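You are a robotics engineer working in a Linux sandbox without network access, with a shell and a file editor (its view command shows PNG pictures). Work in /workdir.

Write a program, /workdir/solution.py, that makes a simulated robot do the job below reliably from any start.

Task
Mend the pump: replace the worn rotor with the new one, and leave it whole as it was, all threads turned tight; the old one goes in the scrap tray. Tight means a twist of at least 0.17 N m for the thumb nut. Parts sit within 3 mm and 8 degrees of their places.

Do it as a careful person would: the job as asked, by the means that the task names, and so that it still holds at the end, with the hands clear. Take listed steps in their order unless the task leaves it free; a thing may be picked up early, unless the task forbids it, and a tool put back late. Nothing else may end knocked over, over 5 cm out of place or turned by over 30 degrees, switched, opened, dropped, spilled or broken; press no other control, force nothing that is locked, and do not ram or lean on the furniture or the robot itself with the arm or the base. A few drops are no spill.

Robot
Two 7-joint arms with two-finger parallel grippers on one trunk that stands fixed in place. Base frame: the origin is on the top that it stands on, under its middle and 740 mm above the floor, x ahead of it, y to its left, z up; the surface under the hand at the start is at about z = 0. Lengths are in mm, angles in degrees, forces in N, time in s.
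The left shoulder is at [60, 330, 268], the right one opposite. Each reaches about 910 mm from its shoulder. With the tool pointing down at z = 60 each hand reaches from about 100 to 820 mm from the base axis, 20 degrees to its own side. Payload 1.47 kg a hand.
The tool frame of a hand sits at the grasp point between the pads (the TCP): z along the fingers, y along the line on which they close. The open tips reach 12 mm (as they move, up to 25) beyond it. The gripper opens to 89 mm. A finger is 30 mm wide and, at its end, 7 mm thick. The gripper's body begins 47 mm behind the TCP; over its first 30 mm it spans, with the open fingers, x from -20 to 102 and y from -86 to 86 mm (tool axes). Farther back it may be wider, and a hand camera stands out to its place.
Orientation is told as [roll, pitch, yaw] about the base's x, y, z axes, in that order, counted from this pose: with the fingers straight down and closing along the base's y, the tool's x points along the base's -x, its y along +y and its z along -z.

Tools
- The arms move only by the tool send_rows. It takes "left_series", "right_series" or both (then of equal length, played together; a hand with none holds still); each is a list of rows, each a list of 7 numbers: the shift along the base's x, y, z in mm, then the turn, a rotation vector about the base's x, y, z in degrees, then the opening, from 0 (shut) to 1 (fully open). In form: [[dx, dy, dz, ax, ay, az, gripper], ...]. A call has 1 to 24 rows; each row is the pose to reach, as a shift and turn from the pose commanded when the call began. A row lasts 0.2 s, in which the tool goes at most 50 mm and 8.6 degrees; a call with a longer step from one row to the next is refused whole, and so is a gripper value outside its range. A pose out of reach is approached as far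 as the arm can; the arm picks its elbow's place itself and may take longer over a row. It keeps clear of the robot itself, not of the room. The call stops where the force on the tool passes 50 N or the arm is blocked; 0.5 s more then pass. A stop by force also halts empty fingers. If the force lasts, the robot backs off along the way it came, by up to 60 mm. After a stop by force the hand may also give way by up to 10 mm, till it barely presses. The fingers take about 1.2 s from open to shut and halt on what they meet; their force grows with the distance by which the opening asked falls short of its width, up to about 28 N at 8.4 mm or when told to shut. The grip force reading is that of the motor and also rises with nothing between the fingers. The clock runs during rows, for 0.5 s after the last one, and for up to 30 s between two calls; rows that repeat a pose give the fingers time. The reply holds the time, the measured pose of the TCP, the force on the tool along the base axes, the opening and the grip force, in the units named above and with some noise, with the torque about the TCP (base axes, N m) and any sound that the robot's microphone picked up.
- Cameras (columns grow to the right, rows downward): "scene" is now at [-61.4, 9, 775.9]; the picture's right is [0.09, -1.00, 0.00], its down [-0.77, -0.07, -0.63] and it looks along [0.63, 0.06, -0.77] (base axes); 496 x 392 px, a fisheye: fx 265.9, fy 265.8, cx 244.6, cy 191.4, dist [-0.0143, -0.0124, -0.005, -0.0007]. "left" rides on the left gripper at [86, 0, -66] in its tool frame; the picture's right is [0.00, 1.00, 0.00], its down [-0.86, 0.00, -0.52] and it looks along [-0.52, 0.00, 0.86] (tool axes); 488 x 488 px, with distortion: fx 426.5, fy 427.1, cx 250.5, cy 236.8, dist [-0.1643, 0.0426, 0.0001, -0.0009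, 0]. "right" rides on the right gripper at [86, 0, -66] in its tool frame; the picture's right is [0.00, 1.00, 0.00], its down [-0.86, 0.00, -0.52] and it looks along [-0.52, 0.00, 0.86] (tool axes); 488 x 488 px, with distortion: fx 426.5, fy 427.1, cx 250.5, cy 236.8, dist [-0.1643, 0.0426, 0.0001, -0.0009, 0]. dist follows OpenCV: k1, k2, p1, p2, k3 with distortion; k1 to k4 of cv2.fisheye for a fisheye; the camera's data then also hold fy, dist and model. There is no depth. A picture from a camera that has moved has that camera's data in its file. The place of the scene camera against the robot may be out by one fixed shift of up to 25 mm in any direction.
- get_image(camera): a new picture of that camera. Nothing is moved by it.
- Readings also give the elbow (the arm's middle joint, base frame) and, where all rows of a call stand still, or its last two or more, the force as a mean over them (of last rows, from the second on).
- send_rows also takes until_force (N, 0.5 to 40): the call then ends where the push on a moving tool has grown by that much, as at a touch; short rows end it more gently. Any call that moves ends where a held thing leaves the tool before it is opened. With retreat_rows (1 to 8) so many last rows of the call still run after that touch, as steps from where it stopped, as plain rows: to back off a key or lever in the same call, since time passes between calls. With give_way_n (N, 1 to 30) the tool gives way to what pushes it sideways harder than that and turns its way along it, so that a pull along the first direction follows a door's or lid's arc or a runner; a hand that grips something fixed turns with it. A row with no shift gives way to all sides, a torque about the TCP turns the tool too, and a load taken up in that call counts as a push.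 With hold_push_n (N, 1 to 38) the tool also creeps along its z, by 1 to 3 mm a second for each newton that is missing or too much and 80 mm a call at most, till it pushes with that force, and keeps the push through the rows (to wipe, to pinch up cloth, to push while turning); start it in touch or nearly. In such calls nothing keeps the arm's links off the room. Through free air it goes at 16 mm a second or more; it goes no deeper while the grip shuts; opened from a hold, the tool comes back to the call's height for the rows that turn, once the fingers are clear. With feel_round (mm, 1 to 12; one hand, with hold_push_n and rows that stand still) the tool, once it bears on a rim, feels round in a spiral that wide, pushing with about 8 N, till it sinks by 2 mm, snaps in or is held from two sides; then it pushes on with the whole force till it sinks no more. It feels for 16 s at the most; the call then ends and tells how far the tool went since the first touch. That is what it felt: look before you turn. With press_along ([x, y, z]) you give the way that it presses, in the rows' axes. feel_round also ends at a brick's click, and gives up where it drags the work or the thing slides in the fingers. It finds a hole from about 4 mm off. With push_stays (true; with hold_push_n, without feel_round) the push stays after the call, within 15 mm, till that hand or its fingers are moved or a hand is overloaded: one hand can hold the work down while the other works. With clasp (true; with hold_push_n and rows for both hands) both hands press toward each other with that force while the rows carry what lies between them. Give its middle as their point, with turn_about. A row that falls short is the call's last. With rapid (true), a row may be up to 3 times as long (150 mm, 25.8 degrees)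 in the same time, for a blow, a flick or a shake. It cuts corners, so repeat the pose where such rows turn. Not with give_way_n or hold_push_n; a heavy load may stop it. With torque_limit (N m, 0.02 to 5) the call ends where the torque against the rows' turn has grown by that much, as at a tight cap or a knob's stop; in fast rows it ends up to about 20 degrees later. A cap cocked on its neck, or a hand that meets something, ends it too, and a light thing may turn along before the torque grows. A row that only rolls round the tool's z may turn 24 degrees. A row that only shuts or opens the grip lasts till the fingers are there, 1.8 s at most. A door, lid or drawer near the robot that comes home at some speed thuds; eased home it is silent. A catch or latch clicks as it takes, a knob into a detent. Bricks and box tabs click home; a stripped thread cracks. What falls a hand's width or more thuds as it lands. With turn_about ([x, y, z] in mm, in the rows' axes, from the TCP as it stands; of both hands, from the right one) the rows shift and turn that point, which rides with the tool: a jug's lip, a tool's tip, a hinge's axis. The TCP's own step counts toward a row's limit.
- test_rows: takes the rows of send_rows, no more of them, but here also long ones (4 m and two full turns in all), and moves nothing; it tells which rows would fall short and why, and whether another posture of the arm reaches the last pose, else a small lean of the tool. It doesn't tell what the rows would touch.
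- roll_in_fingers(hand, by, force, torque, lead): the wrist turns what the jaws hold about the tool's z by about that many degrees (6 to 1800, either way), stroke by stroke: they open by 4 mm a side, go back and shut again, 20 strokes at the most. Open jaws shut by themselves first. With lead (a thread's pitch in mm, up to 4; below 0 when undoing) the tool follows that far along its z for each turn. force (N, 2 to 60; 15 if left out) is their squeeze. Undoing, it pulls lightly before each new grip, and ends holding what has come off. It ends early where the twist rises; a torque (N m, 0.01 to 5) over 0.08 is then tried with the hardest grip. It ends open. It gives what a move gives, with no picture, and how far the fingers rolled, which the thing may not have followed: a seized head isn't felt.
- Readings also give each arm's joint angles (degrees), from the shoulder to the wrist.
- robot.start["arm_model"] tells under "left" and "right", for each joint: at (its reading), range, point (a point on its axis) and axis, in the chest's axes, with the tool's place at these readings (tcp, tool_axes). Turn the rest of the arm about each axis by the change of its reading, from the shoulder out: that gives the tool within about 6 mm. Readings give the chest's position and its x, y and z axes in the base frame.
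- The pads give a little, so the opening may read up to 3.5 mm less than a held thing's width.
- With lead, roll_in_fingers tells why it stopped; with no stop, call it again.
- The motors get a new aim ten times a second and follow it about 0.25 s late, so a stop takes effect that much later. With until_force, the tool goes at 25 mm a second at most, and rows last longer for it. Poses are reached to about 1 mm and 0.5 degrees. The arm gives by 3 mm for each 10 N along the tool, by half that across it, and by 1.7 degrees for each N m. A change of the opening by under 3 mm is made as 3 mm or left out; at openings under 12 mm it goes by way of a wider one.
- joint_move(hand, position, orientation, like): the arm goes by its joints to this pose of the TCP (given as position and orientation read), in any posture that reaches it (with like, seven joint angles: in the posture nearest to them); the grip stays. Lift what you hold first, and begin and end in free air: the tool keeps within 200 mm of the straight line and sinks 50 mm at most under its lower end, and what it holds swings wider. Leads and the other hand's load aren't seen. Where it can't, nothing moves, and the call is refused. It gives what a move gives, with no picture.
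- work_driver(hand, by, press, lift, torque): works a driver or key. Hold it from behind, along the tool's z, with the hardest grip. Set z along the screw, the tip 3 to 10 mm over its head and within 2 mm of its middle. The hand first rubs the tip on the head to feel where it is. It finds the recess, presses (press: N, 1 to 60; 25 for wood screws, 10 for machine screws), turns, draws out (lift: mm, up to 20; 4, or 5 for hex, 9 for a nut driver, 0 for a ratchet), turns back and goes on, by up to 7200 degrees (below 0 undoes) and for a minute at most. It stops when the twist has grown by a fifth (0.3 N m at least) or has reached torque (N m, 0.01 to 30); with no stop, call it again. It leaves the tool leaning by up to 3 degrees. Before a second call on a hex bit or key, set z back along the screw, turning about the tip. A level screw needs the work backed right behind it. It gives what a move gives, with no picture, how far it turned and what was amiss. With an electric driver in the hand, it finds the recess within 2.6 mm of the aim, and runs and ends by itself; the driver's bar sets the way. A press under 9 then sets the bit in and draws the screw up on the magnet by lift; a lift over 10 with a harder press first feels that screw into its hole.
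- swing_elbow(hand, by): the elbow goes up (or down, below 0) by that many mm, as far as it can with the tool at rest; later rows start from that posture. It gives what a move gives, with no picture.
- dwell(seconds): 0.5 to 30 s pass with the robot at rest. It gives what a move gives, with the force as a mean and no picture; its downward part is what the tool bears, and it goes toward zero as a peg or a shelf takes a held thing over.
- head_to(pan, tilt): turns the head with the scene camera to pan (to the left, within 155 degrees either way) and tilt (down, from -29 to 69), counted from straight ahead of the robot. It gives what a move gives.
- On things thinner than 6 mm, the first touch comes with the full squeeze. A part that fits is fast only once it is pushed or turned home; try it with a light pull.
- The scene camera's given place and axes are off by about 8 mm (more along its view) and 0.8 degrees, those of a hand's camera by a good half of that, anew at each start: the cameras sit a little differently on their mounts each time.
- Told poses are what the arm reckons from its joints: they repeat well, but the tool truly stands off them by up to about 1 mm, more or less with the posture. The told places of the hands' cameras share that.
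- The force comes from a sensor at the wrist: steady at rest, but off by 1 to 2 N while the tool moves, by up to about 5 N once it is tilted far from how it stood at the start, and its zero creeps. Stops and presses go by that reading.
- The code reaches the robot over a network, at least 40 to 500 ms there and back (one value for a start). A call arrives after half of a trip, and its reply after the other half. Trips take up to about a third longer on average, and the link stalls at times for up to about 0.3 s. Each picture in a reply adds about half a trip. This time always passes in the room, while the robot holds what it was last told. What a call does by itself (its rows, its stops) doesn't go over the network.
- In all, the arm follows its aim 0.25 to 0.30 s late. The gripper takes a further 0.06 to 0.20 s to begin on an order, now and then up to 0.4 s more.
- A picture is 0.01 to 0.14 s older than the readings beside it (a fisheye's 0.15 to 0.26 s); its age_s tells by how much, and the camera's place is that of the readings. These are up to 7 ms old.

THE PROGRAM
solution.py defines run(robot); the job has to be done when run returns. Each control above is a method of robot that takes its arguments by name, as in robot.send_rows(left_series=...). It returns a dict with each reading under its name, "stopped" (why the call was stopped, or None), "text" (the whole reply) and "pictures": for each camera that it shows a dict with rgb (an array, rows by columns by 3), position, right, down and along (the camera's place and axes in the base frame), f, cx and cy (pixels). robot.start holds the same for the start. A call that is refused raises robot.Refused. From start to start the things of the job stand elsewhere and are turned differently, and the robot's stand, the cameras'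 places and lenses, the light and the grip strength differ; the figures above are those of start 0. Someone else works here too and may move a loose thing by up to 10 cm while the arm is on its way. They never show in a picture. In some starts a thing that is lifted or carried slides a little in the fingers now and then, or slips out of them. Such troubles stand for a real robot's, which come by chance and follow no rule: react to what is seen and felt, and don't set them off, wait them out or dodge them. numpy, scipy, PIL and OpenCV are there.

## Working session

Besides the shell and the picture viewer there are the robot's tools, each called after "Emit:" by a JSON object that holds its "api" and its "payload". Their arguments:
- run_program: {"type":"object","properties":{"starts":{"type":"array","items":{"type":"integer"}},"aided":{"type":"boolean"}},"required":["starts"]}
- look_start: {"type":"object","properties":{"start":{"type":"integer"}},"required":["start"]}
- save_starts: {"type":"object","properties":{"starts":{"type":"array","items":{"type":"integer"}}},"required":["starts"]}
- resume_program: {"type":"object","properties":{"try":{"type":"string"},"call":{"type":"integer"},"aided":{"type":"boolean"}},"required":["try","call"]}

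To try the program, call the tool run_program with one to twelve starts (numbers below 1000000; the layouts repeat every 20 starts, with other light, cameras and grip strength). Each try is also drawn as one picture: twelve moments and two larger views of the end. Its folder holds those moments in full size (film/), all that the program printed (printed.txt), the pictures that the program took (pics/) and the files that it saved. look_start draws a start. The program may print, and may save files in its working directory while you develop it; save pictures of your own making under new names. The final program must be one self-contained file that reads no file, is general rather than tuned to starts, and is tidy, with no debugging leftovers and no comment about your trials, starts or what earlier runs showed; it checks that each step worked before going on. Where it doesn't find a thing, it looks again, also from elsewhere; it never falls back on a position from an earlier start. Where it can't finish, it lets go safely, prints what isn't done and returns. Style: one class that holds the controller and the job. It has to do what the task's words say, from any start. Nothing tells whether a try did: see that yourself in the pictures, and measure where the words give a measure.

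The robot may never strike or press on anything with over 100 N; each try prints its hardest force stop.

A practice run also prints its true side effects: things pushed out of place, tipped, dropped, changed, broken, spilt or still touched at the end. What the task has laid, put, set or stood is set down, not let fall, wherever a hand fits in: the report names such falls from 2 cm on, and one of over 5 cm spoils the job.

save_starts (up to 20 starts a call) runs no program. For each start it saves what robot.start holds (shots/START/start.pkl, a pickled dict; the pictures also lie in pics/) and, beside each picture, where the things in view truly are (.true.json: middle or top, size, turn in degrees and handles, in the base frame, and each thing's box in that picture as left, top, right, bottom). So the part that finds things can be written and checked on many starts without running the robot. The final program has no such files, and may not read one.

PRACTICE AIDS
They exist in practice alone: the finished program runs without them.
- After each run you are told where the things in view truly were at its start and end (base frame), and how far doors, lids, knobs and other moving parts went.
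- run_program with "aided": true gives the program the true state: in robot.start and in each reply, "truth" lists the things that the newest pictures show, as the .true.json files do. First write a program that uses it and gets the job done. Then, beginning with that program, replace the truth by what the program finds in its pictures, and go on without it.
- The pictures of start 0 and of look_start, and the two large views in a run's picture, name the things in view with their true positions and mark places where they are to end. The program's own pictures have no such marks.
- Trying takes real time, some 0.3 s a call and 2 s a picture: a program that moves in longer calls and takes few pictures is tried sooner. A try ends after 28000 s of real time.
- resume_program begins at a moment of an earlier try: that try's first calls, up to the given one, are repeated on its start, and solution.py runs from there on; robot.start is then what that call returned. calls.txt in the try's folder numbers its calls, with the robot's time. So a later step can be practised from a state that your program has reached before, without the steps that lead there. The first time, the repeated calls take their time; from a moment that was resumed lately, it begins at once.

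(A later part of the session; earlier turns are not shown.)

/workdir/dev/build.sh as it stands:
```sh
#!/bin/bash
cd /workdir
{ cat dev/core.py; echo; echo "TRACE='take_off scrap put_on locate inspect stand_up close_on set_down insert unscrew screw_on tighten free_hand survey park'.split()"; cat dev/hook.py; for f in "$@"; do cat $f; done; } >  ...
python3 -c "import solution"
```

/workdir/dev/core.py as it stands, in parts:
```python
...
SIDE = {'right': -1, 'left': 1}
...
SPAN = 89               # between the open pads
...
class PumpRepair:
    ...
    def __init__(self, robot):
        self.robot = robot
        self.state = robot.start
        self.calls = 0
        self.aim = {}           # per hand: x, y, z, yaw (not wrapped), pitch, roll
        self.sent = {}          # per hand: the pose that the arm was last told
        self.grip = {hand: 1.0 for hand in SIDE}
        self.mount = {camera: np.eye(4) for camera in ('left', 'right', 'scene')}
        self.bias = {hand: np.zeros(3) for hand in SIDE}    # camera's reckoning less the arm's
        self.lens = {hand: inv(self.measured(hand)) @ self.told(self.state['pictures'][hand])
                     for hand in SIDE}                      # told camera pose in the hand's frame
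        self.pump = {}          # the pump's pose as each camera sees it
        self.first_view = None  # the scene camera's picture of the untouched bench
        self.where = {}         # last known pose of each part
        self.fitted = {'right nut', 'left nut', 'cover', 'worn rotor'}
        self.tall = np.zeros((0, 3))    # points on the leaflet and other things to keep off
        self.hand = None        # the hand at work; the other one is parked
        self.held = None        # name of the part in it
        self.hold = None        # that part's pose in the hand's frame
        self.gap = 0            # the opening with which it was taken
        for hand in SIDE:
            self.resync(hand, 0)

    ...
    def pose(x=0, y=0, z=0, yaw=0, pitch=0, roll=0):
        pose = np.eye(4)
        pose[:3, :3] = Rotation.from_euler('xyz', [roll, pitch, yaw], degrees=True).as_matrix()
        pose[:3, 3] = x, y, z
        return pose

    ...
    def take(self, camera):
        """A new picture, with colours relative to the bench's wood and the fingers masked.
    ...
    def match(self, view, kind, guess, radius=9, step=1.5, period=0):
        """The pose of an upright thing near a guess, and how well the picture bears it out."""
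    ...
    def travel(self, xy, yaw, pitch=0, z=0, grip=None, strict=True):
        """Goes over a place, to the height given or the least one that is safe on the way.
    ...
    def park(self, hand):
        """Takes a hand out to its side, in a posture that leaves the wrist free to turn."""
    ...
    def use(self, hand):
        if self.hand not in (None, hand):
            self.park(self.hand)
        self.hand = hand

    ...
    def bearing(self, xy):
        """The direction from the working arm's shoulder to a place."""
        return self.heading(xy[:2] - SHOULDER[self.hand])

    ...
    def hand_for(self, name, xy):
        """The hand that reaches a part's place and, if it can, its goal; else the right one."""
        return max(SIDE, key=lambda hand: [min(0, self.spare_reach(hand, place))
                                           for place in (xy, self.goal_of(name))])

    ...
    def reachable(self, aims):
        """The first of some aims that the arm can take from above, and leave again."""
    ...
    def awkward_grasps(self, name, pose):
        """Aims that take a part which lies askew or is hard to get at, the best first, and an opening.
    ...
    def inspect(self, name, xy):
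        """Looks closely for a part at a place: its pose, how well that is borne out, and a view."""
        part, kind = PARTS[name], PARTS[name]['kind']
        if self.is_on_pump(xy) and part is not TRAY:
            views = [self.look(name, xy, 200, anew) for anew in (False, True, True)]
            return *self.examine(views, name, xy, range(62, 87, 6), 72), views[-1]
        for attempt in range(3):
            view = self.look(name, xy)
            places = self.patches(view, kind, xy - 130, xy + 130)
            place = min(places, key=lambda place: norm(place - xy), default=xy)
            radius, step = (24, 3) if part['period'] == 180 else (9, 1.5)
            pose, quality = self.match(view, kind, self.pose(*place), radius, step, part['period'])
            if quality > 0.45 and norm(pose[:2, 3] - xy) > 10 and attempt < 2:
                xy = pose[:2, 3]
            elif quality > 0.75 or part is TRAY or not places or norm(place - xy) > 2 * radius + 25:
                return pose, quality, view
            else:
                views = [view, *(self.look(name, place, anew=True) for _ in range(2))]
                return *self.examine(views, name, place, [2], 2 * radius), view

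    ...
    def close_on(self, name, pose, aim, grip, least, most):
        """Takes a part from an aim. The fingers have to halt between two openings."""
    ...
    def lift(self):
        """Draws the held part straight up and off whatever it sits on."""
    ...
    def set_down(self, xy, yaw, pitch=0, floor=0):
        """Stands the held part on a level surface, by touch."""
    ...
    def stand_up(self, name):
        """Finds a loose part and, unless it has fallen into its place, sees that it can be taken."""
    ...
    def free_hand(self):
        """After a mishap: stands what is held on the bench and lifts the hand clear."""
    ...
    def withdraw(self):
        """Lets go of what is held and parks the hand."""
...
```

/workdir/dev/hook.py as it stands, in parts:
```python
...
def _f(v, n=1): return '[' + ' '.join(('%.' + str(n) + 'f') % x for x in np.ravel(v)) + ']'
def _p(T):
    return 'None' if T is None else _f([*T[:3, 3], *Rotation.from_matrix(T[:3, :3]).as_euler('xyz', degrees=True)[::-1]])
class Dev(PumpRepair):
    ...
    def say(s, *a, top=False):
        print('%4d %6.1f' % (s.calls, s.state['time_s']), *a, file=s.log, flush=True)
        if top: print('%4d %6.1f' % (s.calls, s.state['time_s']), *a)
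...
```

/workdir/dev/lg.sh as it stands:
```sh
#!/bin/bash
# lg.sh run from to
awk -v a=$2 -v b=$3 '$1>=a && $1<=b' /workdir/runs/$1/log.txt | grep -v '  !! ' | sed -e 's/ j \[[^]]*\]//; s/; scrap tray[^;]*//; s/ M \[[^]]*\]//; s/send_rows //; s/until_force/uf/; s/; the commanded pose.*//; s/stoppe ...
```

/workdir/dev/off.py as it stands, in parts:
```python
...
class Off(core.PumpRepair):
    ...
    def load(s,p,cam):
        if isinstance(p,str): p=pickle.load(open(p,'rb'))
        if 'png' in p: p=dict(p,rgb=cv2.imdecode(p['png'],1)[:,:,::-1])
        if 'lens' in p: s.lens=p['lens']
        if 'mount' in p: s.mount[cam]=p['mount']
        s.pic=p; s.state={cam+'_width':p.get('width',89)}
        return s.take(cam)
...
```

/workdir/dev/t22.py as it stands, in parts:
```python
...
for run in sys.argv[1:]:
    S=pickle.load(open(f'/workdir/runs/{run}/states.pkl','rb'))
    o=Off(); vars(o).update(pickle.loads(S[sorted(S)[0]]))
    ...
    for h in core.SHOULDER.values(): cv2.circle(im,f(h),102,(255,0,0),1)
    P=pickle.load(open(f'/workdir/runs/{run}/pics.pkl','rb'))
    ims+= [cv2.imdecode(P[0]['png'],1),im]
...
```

```bash
cd /workdir/dev; python3 - <<'EOF'
s=open('core.py').read()
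old="""            pose, quality = self.match(view, kind, self.pose(*place), radius, step, part['period'])
"""
new="""            pose, quality = max((self.match(view, kind, self.pose(*guess), radius, step, part['period'])
                                 for guess in (place, xy)), key=lambda item: item[1])
"""
assert old in s
s=s.replace(old,new)
open('core.py','w').write(s)
EOF
awk 'length>104{print FILENAME": "FNR": "length}' core.py; for s in 88 90 91 92; do grep -h "examine\|>> free_hand" ../runs/024_start$s/log.txt | head; done; bash lg.sh 024_start88 125 185 200
```

```text
 136  362.9 >> free_hand
 144  372.8    examine cover [318.5 -9.3 73.1 0.3 0.8 12.9] tilt 13 q 0.24 (36 s)
 155  422.6    examine cover [218.5 -63.7 2.2 -0.3 -2.8 0.1] tilt 3 q 0.82 (5 s)
 261  694.4 >> free_hand
 135  354.8 >> free_hand
 228  594.5 >> free_hand
 135  335.4 >> free_hand
 230  560.4 >> free_hand
 124  329.9 >> free_hand
 231  583.2 >> free_hand
 125  339.8 r  p [309.0 0.7 144.9] o [-0.2 0.0 7.6] F [0.2 -0.1 0.4] w 17.6 g 27.2 
 126  344.1 r {'uf': 6} p [309.0 1.1 100.6] o [-0.2 0.0 7.5] F [0.0 -0.4 1.1] w 17.6 g 28.5 row 18  TOUCH
 127  345.6 r  p [309.0 1.1 100.6] o [-0.2 0.0 7.5] F [0.0 -0.2 0.5] w 44.8 g 0.0 
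 128  346.9 r  p [308.2 0.8 149.9] o [-0.2 -0.1 7.5] F [0.5 -0.2 0.3] w 44.8 g 0.0 
 128  346.9 >> put_on cover
 128  346.9 >> stand_up cover
 128  346.9 >> locate cover
 128  346.9 >> inspect cover [ 154.96 -113.23]
 129  349.1 r  p [154.9 -112.8 149.6] o [-0.1 -0.1 0.5] F [-0.4 -0.3 0.7] w 44.8 g 0.1 
 130  349.1 PIC 19 right new rotor [310 0 56] y180 t0; pump cover [156 -114 0] y-93 t0; thumb nut [192 54 0] y82 t0; thumb nut [299 -150 0] y126 t0; worn rotor [290 250 4] y-60 t0
 130  349.1    match cover [154.9 -113.9 0.0 -2.4 0.0 0.0] q 0.91
 130  349.1 >> close_on cover [154.9 -113.9 0.0 -2.4 0.0 0.0] [ 154.9  -113.87   33.     -2.37    0.      0.  ] 0.50 24.20 32.20
 131  350.7 r  p [155.6 -114.0 150.4] o [0.1 0.0 -2.4] F [0.1 -0.5 0.4] w 44.8 g 0.1 
 132  356.0 r {'uf': 6} p [155.0 -114.3 43.2] o [0.1 0.1 -2.4] F [-0.1 0.0 0.6] w 44.8 g 0.0 
 133  357.2 r {'uf': 6} p [155.2 -114.4 33.1] o [0.1 0.1 -2.4] F [0.0 -0.2 0.3] w 44.4 g 0.0 
 134  359.1 r  p [155.2 -114.4 33.2] o [0.1 0.1 -2.4] F [0.0 -0.2 0.3] w 28.0 g 28.4 
 135  359.1 PIC 20 right new rotor [310 0 56] y180 t0; pump cover [156 -114 0] y-93 t0; thumb nut [192 54 0] y82 t0; thumb nut [299 -150 0] y126 t0; worn rotor [290 250 4] y-60 t0
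 135  359.1 HOLD cover [-0.3 -0.0 -33.2 0.0 -0.1 -0.1] -> [-0.5 -0.0 -33.3 0.1 -0.1 -0.1] world [154.5 -114.1 0.0 -2.3 0.0 0.0]
 135  359.1 >> insert 74.00
 136  362.9 r  p [274.5 -24.6 132.1] o [-0.1 0.2 -0.4] F [0.1 -0.2 0.6] w 0.0 g 20.4 heard: thud | row 14  the held thing left the tool
 136  362.9 >> free_hand
 137  364.5 r  p [274.4 -24.8 132.0] o [-0.1 0.1 -0.4] F [0.0 -0.3 0.6] w 44.0 g 0.1 
 138  365.6 r  p [274.5 -24.3 150.8] o [-0.1 0.0 -0.3] F [-0.2 -0.4 0.9] w 44.0 g 0.0 
 138  365.6 >> put_on cover
 138  365.6 >> stand_up cover
 138  365.6 >> locate cover
 138  365.6 >> inspect cover [308.75   0.54]
 139  368.0 r  p [309.1 0.0 199.9] o [-0.1 0.2 -0.3] F [0.9 -0.4 0.5] w 88.8 g 0.1 
 140  368.0 PIC 21 right new rotor [310 0 56] y180 t0; pump cover [219 -64 0] y-90 t3; thumb nut [192 54 0] y82 t0; thumb nut [299 -150 0] y126 t0; worn rotor [290 250 4] y-60 t0
 141  370.4 r  p [308.8 0.5 200.3] o [0.1 -0.2 -120.3] F [0.1 -0.6 0.5] w 88.8 g 0.1 
 142  370.4 PIC 22 right new rotor [310 0 56] y180 t0; pump cover [219 -64 0] y-90 t3; thumb nut [192 54 0] y82 t0; thumb nut [299 -150 0] y126 t0; worn rotor [290 250 4] y-60 t0
 143  372.8 r  p [308.7 1.2 199.4] o [0.0 0.0 119.5] F [0.4 -0.4 0.8] w 88.8 g 0.0 
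 144  372.8 PIC 23 right new rotor [310 0 56] y180 t0; pump cover [219 -64 0] y-90 t3; thumb nut [192 54 0] y82 t0; thumb nut [299 -150 0] y126 t0; worn rotor [290 250 4] y-60 t0
 144  372.8    examine cover [318.5 -9.3 73.1 0.3 0.8 12.9] tilt 13 q 0.24 (36 s)
 145  408.6 r  p [282.7 -18.3 236.6] o [0.1 0.2 -64.1] F [-0.2 -0.1 0.2] w 88.8 g 0.1 
 146  410.9 r  p [273.7 -24.5 250.4] o [0.1 0.1 -0.2] F [-0.1 -0.4 0.1] w 88.8 g 0.0 
 147  410.9 PIC 24 right new rotor [310 0 56] y180 t0; pump cover [219 -64 0] y-90 t3; thumb nut [192 54 0] y82 t0; thumb nut [299 -150 0] y126 t0; worn rotor [290 250 4] y-60 t0
 147  410.9 >> inspect cover [230.14 -67.75]
 148  414.0 r  p [229.7 -68.4 150.1] o [0.1 0.1 -0.2] F [0.0 -0.8 0.3] w 44.8 g 0.0 
 149  414.0 PIC 25 right new rotor [310 0 56] y180 t0; pump cover [219 -64 0] y-90 t3; thumb nut [192 54 0] y82 t0; thumb nut [299 -150 0] y126 t0; worn rotor [290 250 4] y-60 t0
 149  414.0    match cover [218.7 -63.9 0.0 -0.3 0.0 0.0] q 0.65
 150  415.7 r  p [219.1 -63.5 149.9] o [-0.4 -0.4 -0.3] F [0.4 -0.4 0.3] w 44.8 g 0.0 
 151  415.7 PIC 26 right new rotor [310 0 56] y180 t0; pump cover [219 -64 0] y-90 t3; thumb nut [192 54 0] y82 t0; thumb nut [299 -150 0] y126 t0; worn rotor [290 250 4] y-60 t0
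 151  415.7    match cover [218.7 -63.5 0.0 -0.2 0.0 0.0] q 0.68
 152  420.2 r  p [221.0 -68.2 150.1] o [0.1 0.2 -120.2] F [-0.5 -0.5 0.4] w 44.8 g 0.1 
 153  420.2 PIC 27 right new rotor [310 0 56] y180 t0; pump cover [219 -64 0] y-90 t3; thumb nut [192 54 0] y82 t0; thumb nut [299 -150 0] y126 t0; worn rotor [290 250 4] y-60 t0
 154  422.6 r  p [219.9 -68.2 149.8] o [-0.1 0.3 119.7] F [0.1 -0.3 0.3] w 44.8 g 0.0 
 155  422.6 PIC 28 right new rotor [310 0 56] y180 t0; pump cover [219 -64 0] y-90 t3; thumb nut [192 54 0] y82 t0; thumb nut [299 -150 0] y126 t0; worn rotor [290 250 4] y-60 t0
 155  422.6    examine cover [218.5 -63.7 2.2 -0.3 -2.8 0.1] tilt 3 q 0.82 (5 s)
 156  422.6 test_rows [-3 5 -115 -1 0 241 0] every row is in reach
 156  422.6 >> close_on cover [218.5 -63.7 2.2 -0.3 -2.8 0.1] [217.67 -63.76  35.21   1.15   0.     0.  ] 0.45 14.20 36.20
 157  432.6 r  p [218.4 -64.1 150.3] o [0.3 -0.2 1.4] F [-0.1 -0.3 0.0] w 40.0 g 0.0 
 158  437.9 r {'uf': 6} p [218.4 -64.1 40.2] o [0.3 -0.2 1.1] F [-0.2 -0.6 0.2] w 40.0 g 0.1 
 159  438.9 r {'uf': 6} p [218.7 -64.3 35.8] o [0.3 -0.2 1.1] F [0.0 -0.6 0.3] w 40.0 g 0.0 
 160  440.4 r  p [218.6 -64.3 35.7] o [0.3 -0.2 1.1] F [-0.2 -0.7 1.2] w 28.0 g 28.0 
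 161  444.7 r {'uf': 15} p [218.6 -65.2 117.3] o [0.3 -0.2 1.1] F [0.2 -0.4 -0.4] w 28.0 g 28.1 
 161  444.7 >> set_down [ 154 -114] 1.15 0
 162  447.1 r  p [155.0 -115.2 77.3] o [0.3 -0.3 1.1] F [-0.3 -0.4 -0.3] w 28.0 g 28.0 
 163  449.4 r {'uf': 6} p [154.5 -114.7 45.8] o [0.3 -0.3 1.1] F [-0.3 -0.6 -0.4] w 28.0 g 28.0 
 164  451.5 r {'uf': 3} p [154.7 -114.3 35.8] o [0.3 -0.3 1.1] F [0.2 -0.2 0.1] w 28.0 g 28.0 row 7  TOUCH
 165  452.9 r  p [154.8 -114.2 35.9] o [0.3 -0.3 1.1] F [0.2 -0.2 0.8] w 44.0 g 0.0 
 166  454.6 r  p [154.4 -115.3 149.7] o [0.4 -0.3 1.1] F [0.0 -0.5 0.6] w 44.0 g 0.1 
 166  454.6 >> locate cover
 166  454.6 >> inspect cover [ 153.99 -114.22]
 167  455.7 r  p [154.4 -115.2 149.5] o [0.3 -0.3 -0.1] F [0.0 -0.5 0.2] w 44.0 g 0.0 
 168  455.7 PIC 29 right new rotor [310 0 56] y180 t0; pump cover [155 -114 0] y-94 t0; thumb nut [192 54 0] y82 t0; thumb nut [299 -150 0] y126 t0; worn rotor [290 250 4] y-60 t0
 168  455.7    match cover [154.3 -113.6 0.0 -3.5 0.0 0.0] q 0.91
 168  455.7 >> close_on cover [154.3 -113.6 0.0 -3.5 0.0 0.0] [ 154.29 -113.65   33.     -3.52    0.      0.  ] 0.50 24.20 32.20
 169  457.3 r  p [154.5 -113.0 150.8] o [-0.1 0.2 -3.6] F [-0.2 -0.7 0.1] w 44.0 g 0.0 
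 170  462.7 r {'uf': 6} p [154.5 -113.5 43.3] o [-0.2 0.3 -3.5] F [-0.3 -0.7 0.5] w 44.0 g 0.0 
 171  463.8 r {'uf': 6} p [154.6 -113.2 33.5] o [-0.2 0.3 -3.5] F [0.2 -0.3 0.1] w 44.0 g 0.1 
 172  465.3 r  p [154.4 -113.3 33.5] o [-0.2 -0.2 -3.6] F [0.3 -0.3 0.2] w 28.0 g 28.0 
 173  465.3 PIC 30 right new rotor [310 0 56] y180 t0; pump cover [155 -114 0] y-94 t0; thumb nut [192 54 0] y82 t0; thumb nut [299 -150 0] y126 t0; worn rotor [290 250 4] y-60 t0
 173  465.3 HOLD cover [-0.2 0.1 -33.5 0.1 0.2 0.2] -> [-1.2 0.0 -33.3 0.1 0.2 0.2] world [153.3 -113.4 -0.2 -3.5 0.0 0.0]
 173  465.3 >> insert 74.00
 174  469.5 r  p [310.4 0.5 131.7] o [-0.2 0.4 0.0] F [-0.2 -0.6 -0.6] w 28.0 g 27.9 
 175  469.5 PIC 31 right new rotor [310 0 56] y180 t0; pump cover [311 0 99] y-90 t1; thumb nut [192 54 0] y82 t0; thumb nut [299 -150 0] y126 t0; worn rotor [290 250 4] y-60 t0
 175  469.5 HOLD cover [-1.2 0.0 -33.3 0.1 0.2 0.2] -> [-1.0 0.1 -33.4 0.1 0.2 0.2] world [309.0 0.4 99.2 0.1 0.6 0.0]
 176  471.0 r  p [309.4 0.6 133.3] o [0.3 -0.2 0.0] F [-0.1 -0.5 -0.2] w 28.0 g 27.9 
 177  474.2 r {'uf': 6} p [310.0 1.0 107.7] o [0.1 -0.2 0.0] F [-0.6 -0.5 1.0] w 28.0 g 27.7 row 12  TOUCH
 178  475.6 r  p [310.0 0.9 107.6] o [0.2 -0.2 0.0] F [-0.3 -0.3 0.4] w 44.0 g 0.0 
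 179  476.9 r  p [309.4 0.8 150.5] o [0.2 -0.2 0.0] F [0.2 -0.5 0.3] w 44.0 g 0.0 
 179  476.9 >> put_on right nut
 179  476.9 >> stand_up right nut
 179  476.9 >> locate right nut
 179  476.9 >> inspect right nut [ 298.39 -149.45]
 180  478.9 r  p [297.8 -149.6 150.0] o [0.4 -0.3 0.6] F [0.0 -0.1 -0.1] w 44.0 g 0.0 
 181  478.9 PIC 32 right new rotor [310 0 56] y180 t0; pump cover [311 0 74] y-90 t0; thumb nut [192 54 0] y82 t0; thumb nut [299 -150 0] y126 t0; worn rotor [290 250 4] y-60 t0
 181  478.9    match nut [297.8 -149.9 0.0 0.0 0.0 0.0] q 1.00
 181  478.9 >> close_on right nut [297.8 -149.9 0.0 0.0 0.0 0.0] [ 297.76 -149.85   28.5     0.      0.      0.  ] 0.50 20.60 28.60
 182  480.4 r  p [298.3 -149.4 150.3] o [-0.2 0.2 0.1] F [0.2 -0.5 0.2] w 44.0 g 0.0 
 183  485.7 r {'uf': 6} p [297.8 -150.1 43.2] o [-0.2 0.3 0.1] F [0.1 -0.5 0.3] w 44.0 g 0.0 
 184  487.0 r {'uf': 6} p [297.9 -149.7 28.7] o [-0.2 0.3 0.1] F [0.1 -0.5 0.3] w 44.0 g 0.1 
 185  488.6 r  p [297.9 -149.8 28.8] o [-0.2 0.2 0.1] F [0.1 -0.6 0.1] w 24.8 g 28.4 
```

```bash
cd /workdir; grep -n '>> put_on\|>> take_off\|>> scrap\|>> free_hand\|left the tool' runs/022_start76/log.txt | head -20 | cut -c1-200; ls runs/022_start76; grep -l states dev/*.py; head -5 runs/022_start76/calls.txt; cat dev/shove.py
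```

```text
40:  29   61.9 >> take_off right nut
72:  58  161.5 >> take_off left nut
103:  86  254.6 >> take_off cover
115:  95  273.7 >> scrap worn rotor
146: 113  313.3 >> put_on new rotor
171: 128  349.3 >> put_on cover
193: 141  374.6 >> put_on right nut
244: 180  479.6 >> put_on left nut
259: 188  496.3 send_rows r  p [361.1 51.0 130.4] o [0.0 0.1 0.1] F [0.1 0.0 -0.2] M [-0.03 0.01 -0.01] w 0.0 g 19.9 j [27 11 25 122 -6 49 -124] stopped in row 12 (right hand): the held thing left the
260: 188  496.3   !! send_rows stopped in row 12 (right hand): the held thing left the tool
261: 188  496.3 >> free_hand
264: 190  499.2 >> put_on left nut
425: 296  734.7 >> free_hand
426: 296  734.7 >> put_on left nut
469: 328  773.2 >> free_hand
470: 328  773.2 >> put_on left nut
494: 346  779.1 >> free_hand
495: 346  779.1 >> put_on left nut
519: 364  785.3 >> free_hand
520: 364  785.3 >> put_on left nut
calls.txt
film
film.png
log.txt
pics
pics.pkl
printed.txt
solution.py
states.pkl
dev/hook.py
dev/shove.py
dev/t20.py
dev/t21.py
dev/t22.py
1 3.9 s send_rows
2 6.3 s joint_move
3 9.7 s send_rows
4 12.1 s joint_move
5 13.6 s head_to

import random as _r
class Shove(Dev):
    """dev: first carries the new rotor (or cover) to an awkward place, then forgets where it is"""
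    WALL=2000; MAXCALLS=700
    SPOTS={4:(169,-262),1:(165,-310),2:(150,-285),11:(140,-215),5:(105,-70),9:(125,5),10:(190,-335),12:(205,-250)}
    def prepare(s):
        super().prepare()
        k=s.which
        xy=np.array(s.SPOTS[k],float); name='new rotor'; old=s.where[name]
        pose=s.stand_up(name)
        s.hand_=s.hand
        aims,op=s.awkward_grasps(name,s.pose(*xy)); aim=s.reachable(aims)
        # grasp with the same lean
        here=[a for a in s.awkward_grasps(name,pose)[0] if a[4]==aim[4]]
        s.close_on(name,pose,s.reachable(here),op/SPAN,op-26,op-4); s.lift()
        s.set_down(aim[:2],aim[3],aim[4]); s.say('SHOVED',_p(s.where[name]),top=True)
        s.where[name]=old; s.park(s.hand)
        for n in ('right nut','left nut'): pass
    def run(s):
        s.prepare()
        for i in range(3):
            try:
                if i: s.free_hand()
                n=s.calls; p=s.stand_up('new rotor'); s.say('HANDY',_p(p),'in',s.calls-n,top=True); break
            except RuntimeError as e: print('ERR',e)
        s.withdraw(); _pickle.dump(s.pics, open('pics.pkl', 'wb')); _pickle.dump(s.states, open('states.pkl', 'wb'))
def run(robot):
    t=[x for x in robot.start['truth'] if x['name']=='new rotor' and 'centre' in x]
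    c=t[0]['centre'][:2] if t else (0,0)
    ref={4:(250,-258),1:(252,-247),2:(251,-218),11:(233,-246),5:(136,-43),9:(202,-65),10:(234,-233),12:(305,-200)}
    s=Shove(robot); s.which=min(ref,key=lambda k:norm(np.subtract(ref[k],c)))
    try: s.run()
    except BaseException: print('CRASH',_tb.format_exc()[-600:])
```

```bash
cd /workdir; cat > dev/mkresume.py <<'EOF'
# mkresume.py RUN CALL STEPINDEX -> dev/resume.py
import sys,pickle,base64
run,call,step=sys.argv[1],int(sys.argv[2]),int(sys.argv[3])
S=pickle.load(open(f'/workdir/runs/{run}/states.pkl','rb'))
key=[k for k in S if k[0]==call][0]; print(key)
P=pickle.load(open(f'/workdir/runs/{run}/pics.pkl','rb'))
st=pickle.loads(S[key]); st.pop('first_view',None)
p0={k:v for k,v in P[0].items() if k not in('truth',)}
blob=base64.b64encode(pickle.dumps((st,p0))).decode()
open('/workdir/dev/resume.py','w').write(f'''
import base64 as _b
class Res(Dev):
    WALL=2000; MAXCALLS=700; TELL=True
    def restore(s):
        st,p0=_pickle.loads(_b.b64decode("{blob}"))
        vars(s).update(st)
        p0['rgb']=cv2.imdecode(p0['png'],1)[:,:,::-1]
        s.call=lambda *a,**k: dict(pictures=dict(scene=p0))
        s.first_view=s.take('scene'); del s.call
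        s.skip={step}
    def prepare(s): s.free_hand()
    def take_off(s,n): s.skip-=1; s.skip>=0 or Dev.take_off(s,n)
    def scrap(s,n): s.skip-=1; s.skip>=0 or Dev.scrap(s,n)
    def put_on(s,n): s.skip-=1; s.skip>=0 or Dev.put_on(s,n)
def run(robot):
    s=Res(robot); s.restore(); s.run()
''')
EOF
python3 dev/mkresume.py 022_start76 188 7; bash dev/build.sh dev/resume.py; sed -n 186,190p runs/022_start76/calls.txt
```

```text
(188, 'free_hand')
186 492.6 s send_rows
187 492.9 s get_image
188 496.3 s send_rows
189 498.0 s send_rows
190 499.2 s send_rows
```

Emit:
{"api": "resume_program", "payload": {"try": "022_start76", "call": 188, "aided": true}}

```text
start 76: the program crashed; ended at 496 s after 0 calls; force stops 0; side effects: none; picture: runs/025_start76/film.png
truly, at the start (base frame, mm): new rotor middle [295.0, -218.0, 18.0], turned -52.0 degrees; pump cover middle [360.0, 0.0, 87.0], turned -90.0 degrees; thumb nut middle [360.0, 52.0, 89.0], turned -90.0 degrees; thumb nut middle [360.0, -52.0, 89.0], turned -90.0 degrees; worn rotor middle [360.0, 0.0, 74.0], turned -90.0 degrees; scrap tray top [340.0, 250.0, 4.0], turned -90.0 degrees; scrap tray middle [340.0, 250.0, 14.0], turned -90.0 degrees; leaflet middle [661.0, 13.0, 133.0], turned -99.0 degrees
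truly, at the end (base frame, mm): new rotor middle [360.0, 0.0, 74.0], turned 0.0 degrees; pump cover middle [361.0, 1.0, 87.0], turned -90.0 degrees; thumb nut middle [34.0, -47.0, 16.0], turned 171.0 degrees; thumb nut middle [360.0, -52.0, 88.0], turned 86.0 degrees; worn rotor middle [340.0, 250.0, 22.0], turned -45.0 degrees; scrap tray top [340.0, 250.0, 4.0], turned -90.0 degrees; scrap tray middle [340.0, 250.0, 14.0], turned -90.0 degrees; leaflet middle [661.0, 13.0, 133.0], turned -99.0 degrees
Traceback (most recent call last):
  File "solution.py", line 1357, in run
    s=Res(robot); s.restore(); s.run()
  File "solution.py", line 1291, in __init__
    super().__init__(robot)
    ~~~~~~~~~~~~~~~~^^^^^^^
  File "solution.py", line 64, in __init__
    self.lens = {hand: inv(self.measured(hand)) @ self.told(self.state['pictures'][hand])
                                                            ~~~~~~~~~~~~~~~~~~~~~~^^^^^^
KeyError: 'right'
```

```bash
cd /workdir; python3 - <<'EOF'
s=open('dev/mkresume.py').read()
s=s.replace("    s=Res(robot); s.restore(); s.run()","""    class Fake:
        start=dict(robot.start,pictures={{h:dict(position=[0,0,0],right=[1,0,0],down=[0,1,0],along=[0,0,1]) for h in SIDE}})
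    s=Res(Fake); s.robot=robot; s.restore(); s.run()""")
open('dev/mkresume.py','w').write(s)
EOF
python3 dev/mkresume.py 022_start76 188 7; bash dev/build.sh dev/resume.py
```

```text
(188, 'free_hand')
```

Emit:
{"api": "resume_program", "payload": {"try": "022_start76", "call": 188, "aided": true}}

```text
start 76: the program ran to its end; ended at 618 s after 45 calls; force stops 0; side effects: none; picture: runs/026_start76/film.png
truly, at the start (base frame, mm): new rotor middle [295.0, -218.0, 18.0], turned -52.0 degrees; pump cover middle [360.0, 0.0, 87.0], turned -90.0 degrees; thumb nut middle [360.0, 52.0, 89.0], turned -90.0 degrees; thumb nut middle [360.0, -52.0, 89.0], turned -90.0 degrees; worn rotor middle [360.0, 0.0, 74.0], turned -90.0 degrees; scrap tray top [340.0, 250.0, 4.0], turned -90.0 degrees; scrap tray middle [340.0, 250.0, 14.0], turned -90.0 degrees; leaflet middle [661.0, 13.0, 133.0], turned -99.0 degrees
truly, at the end (base frame, mm): new rotor middle [360.0, 0.0, 74.0], turned 0.0 degrees; pump cover middle [361.0, 1.0, 87.0], turned -90.0 degrees; thumb nut middle [360.0, 52.0, 88.0], turned 65.0 degrees; thumb nut middle [360.0, -52.0, 88.0], turned 86.0 degrees; worn rotor middle [340.0, 250.0, 22.0], turned -45.0 degrees; scrap tray top [340.0, 250.0, 4.0], turned -90.0 degrees; scrap tray middle [340.0, 250.0, 14.0], turned -90.0 degrees
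 196  506.7    examine left nut [359.5 51.6 83.8 0.0 1.6 -0.9] tilt 2 q 1.00 (2 s)
The pump is mended.
 233  617.4 END wall 217
```

```bash
cd /workdir; bash dev/lg.sh 026_start76 188 200 250; echo; bash dev/lg.sh 022_start76 185 194 250; cat runs/026_start76/calls.txt | sed -n 185,192p
```

```text
 188  496.2 >> free_hand
 189  497.6 r  p [361.4 51.0 131.3] o [0.0 -0.1 0.1] F [0.1 0.0 -0.2] w 44.8 g 0.0 
 190  498.8 r  p [361.0 51.5 150.9] o [0.1 -0.1 0.2] F [0.5 0.4 0.3] w 44.8 g 0.0 
 190  498.8 >> put_on left nut
 190  498.8 >> stand_up left nut
 190  498.8 >> locate left nut
 190  498.8 >> inspect left nut [359.91  -0.29]
 191  501.5 r  p [359.7 -0.6 200.6] o [0.1 -0.1 0.2] F [0.1 -0.4 -0.4] w 88.8 g 0.1 
 192  501.5 PIC 0 right new rotor [360 0 56] y0 t0; pump cover [361 1 74] y-90 t0; thumb nut [360 52 84] y106 t0; thumb nut [360 -52 79] y86 t0; worn rotor [340 250 4] y-45 t0
 193  504.1 r  p [359.5 0.2 199.6] o [-0.1 -0.2 -119.7] F [0.5 0.1 -0.2] w 88.8 g 0.0 
 194  504.1 PIC 1 right new rotor [360 0 56] y0 t0; pump cover [361 1 74] y-90 t0; thumb nut [360 52 84] y106 t0; thumb nut [360 -52 79] y86 t0; worn rotor [340 250 4] y-45 t0
 195  506.7 r  p [360.3 -0.7 200.6] o [0.2 0.0 120.3] F [0.2 -0.1 -0.4] w 88.8 g 0.0 
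 196  506.7 PIC 2 right new rotor [360 0 56] y0 t0; pump cover [361 1 74] y-90 t0; thumb nut [360 52 84] y106 t0; thumb nut [360 -52 79] y86 t0; worn rotor [340 250 4] y-45 t0
 196  506.7    examine left nut [359.5 51.6 83.8 0.0 1.6 -0.9] tilt 2 q 1.00 (2 s)
 196  506.7 >> screw_on left nut
 197  515.3 r  p [360.1 38.1 163.7] o [-0.1 0.0 -63.9] F [-0.1 -0.2 -0.2] w 36.0 g 0.0 
 198  517.7 r  p [359.8 52.6 150.2] o [-0.1 -0.1 0.1] F [0.2 0.2 -0.1] w 36.0 g 0.1 
 199  518.9 r  p [359.8 52.4 149.9] o [-0.1 -0.1 3.9] F [0.1 -0.1 -0.2] w 36.0 g 0.1 
 200  518.9 PIC 3 right new rotor [360 0 56] y0 t0; pump cover [361 1 74] y-90 t0; thumb nut [360 52 84] y106 t0; thumb nut [360 -52 79] y86 t0; worn rotor [340 250 4] y-45 t0

 185  491.0 r {'uf': 6} p [250.4 42.5 28.3] o [-0.2 0.2 14.6] F [0.0 0.0 0.0] w 44.8 g 0.1 
 186  492.6 r  p [250.4 42.5 28.5] o [-0.2 0.1 14.6] F [0.0 0.1 0.0] w 24.3 g 27.8 
 187  492.6 PIC 27 right new rotor [360 0 56] y0 t0; pump cover [361 1 74] y-90 t0; thumb nut [250 43 0] y124 t1; thumb nut [360 -52 79] y86 t0; worn rotor [340 250 4] y-45 t0
 187  492.6 HOLD left nut [-0.1 0.0 -28.5 -14.6 -0.0 0.2] -> [-0.7 0.1 -27.9 -14.8 -0.0 0.2] world [249.8 42.2 0.4 -0.2 0.0 0.0]
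 187  492.6 >> insert 84
 188  496.3 r  p [361.1 51.0 130.4] o [0.0 0.1 0.1] F [0.1 0.0 -0.2] w 0.0 g 19.9 row 12  the held thing left the tool
 188  496.3 >> free_hand
 189  498.0 r  p [361.2 51.0 130.4] o [0.0 0.0 0.1] F [0.1 0.0 -0.3] w 44.0 g 0.1 
 190  499.2 r  p [360.7 51.0 150.3] o [0.0 -0.1 0.2] F [0.1 -0.4 0.0] w 44.0 g 0.0 
 190  499.2 >> put_on left nut
 190  499.2 >> stand_up left nut
 190  499.2 >> locate left nut
 190  499.2 >> inspect left nut [359.91  -0.29]
 191  502.0 r  p [359.8 -0.2 200.2] o [0.1 -0.1 0.2] F [0.4 0.0 0.0] w 88.3 g 0.1 
 192  502.0 PIC 28 right new rotor [360 0 56] y0 t0; pump cover [361 1 74] y-90 t0; thumb nut [34 -68 0] y132 t180; thumb nut [360 -52 79] y86 t0; worn rotor [340 250 4] y-45 t0
 193  504.6 r  p [360.3 -0.3 199.8] o [-0.1 -0.2 -119.7] F [0.2 0.1 -0.3] w 88.3 g 0.1 
 194  504.6 PIC 29 right new rotor [360 0 56] y0 t0; pump cover [361 1 74] y-90 t0; thumb nut [34 -68 0] y132 t180; thumb nut [360 -52 79] y86 t0; worn rotor [340 250 4] y-45 t0
185 491.0 s send_rows
186 492.6 s send_rows
187 492.9 s get_image
188 496.2 s send_rows
189 497.6 s send_rows
190 498.8 s send_rows
191 501.5 s send_rows
192 501.7 s get_image
```

```bash
cd /workdir; python3 dev/mkresume.py 022_start76 190 7; bash dev/build.sh dev/resume.py
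```

```text
(190, 'put_on')
```

Emit:
{"api": "resume_program", "payload": {"try": "022_start76", "call": 190, "aided": true}}

```text
start 76: the program ran to its end; ended at 616 s after 42 calls; force stops 0; side effects: none; picture: runs/027_start76/film.png
truly, at the start (base frame, mm): new rotor middle [295.0, -218.0, 18.0], turned -52.0 degrees; pump cover middle [360.0, 0.0, 87.0], turned -90.0 degrees; thumb nut middle [360.0, 52.0, 89.0], turned -90.0 degrees; thumb nut middle [360.0, -52.0, 89.0], turned -90.0 degrees; worn rotor middle [360.0, 0.0, 74.0], turned -90.0 degrees; scrap tray top [340.0, 250.0, 4.0], turned -90.0 degrees; scrap tray middle [340.0, 250.0, 14.0], turned -90.0 degrees; leaflet middle [661.0, 13.0, 133.0], turned -99.0 degrees
truly, at the end (base frame, mm): new rotor middle [360.0, 0.0, 74.0], turned 0.0 degrees; pump cover middle [361.0, 1.0, 87.0], turned -90.0 degrees; thumb nut middle [360.0, 52.0, 88.0], turned 70.0 degrees; thumb nut middle [360.0, -52.0, 88.0], turned 86.0 degrees; worn rotor middle [340.0, 250.0, 22.0], turned -45.0 degrees; scrap tray top [340.0, 250.0, 4.0], turned -90.0 degrees; scrap tray middle [340.0, 250.0, 14.0], turned -90.0 degrees
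 196  506.8    examine left nut [359.6 51.6 83.8 -7.4 0.6 -1.5] tilt 2 q 0.99 (2 s)
The pump is mended.
 232  616.0 END wall 230
```

```bash
cd /workdir; cat > dev/shove2.py <<'EOF'

class Shove(Dev):
    """dev: first carries a nut to a place near the post, then forgets where it is"""
    WALL=2200; MAXCALLS=700; TELL=True
    SPOTS={4:(34,-72),1:(70,-45),2:(5,-85),11:(95,0),5:(40,72),9:(60,-130),10:(-10,-120),12:(85,40)}
    def prepare(s):
        super().prepare()
        xy=np.array(s.SPOTS[s.which],float); name='right nut'
        s.take_off(name); old=s.where[name]
        pose=s.stand_up(name)
        want=s.hand_for(name,xy)
        s.say('want',want,top=True)
        if want!=s.hand:
            s.use(want); s.travel(pose[:2,3],s.bearing(pose[:2,3])+55)
        aims,op=s.awkward_grasps(name,s.pose(*xy)); s.say('aims',len(aims),top=True); aim=s.reachable(aims); s.say('aim',_f(aim),top=True)
        here=[a for a in s.awkward_grasps(name,pose)[0] if a[4]==aim[4]]
        s.close_on(name,pose,s.reachable(here),op/SPAN,op-26,op-4); s.lift()
        s.set_down(aim[:2],aim[3],aim[4]); s.say('SHOVED',_p(s.where[name]),top=True)
        s.where[name]=old; s.park(s.hand)
    def run(s):
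        s.prepare()
        for i in range(3):
            try:
                if i: s.free_hand()
                n=s.calls; p=s.stand_up('right nut'); s.say('HANDY',_p(p),'in',s.calls-n,top=True); break
            except RuntimeError as e: print('ERR',e)
        s.withdraw()
def run(robot):
    t=[x for x in robot.start['truth'] if x['name']=='new rotor' and 'centre' in x]
    c=t[0]['centre'][:2] if t else (0,0)
    ref={4:(250,-258),1:(252,-247),2:(251,-218),11:(233,-246),5:(136,-43),9:(202,-65),10:(234,-233),12:(305,-200)}
    s=Shove(robot); s.which=min(ref,key=lambda k:norm(np.subtract(ref[k],c)))
    print('spot',s.SPOTS[s.which])
    try: s.run()
    except BaseException: print('CRASH',_tb.format_exc()[-300:])
    _pickle.dump(s.pics, open('pics.pkl', 'wb')); _pickle.dump(s.states, open('states.pkl', 'wb'))
EOF
bash dev/build.sh dev/shove2.py
```

```text
(no output)
```

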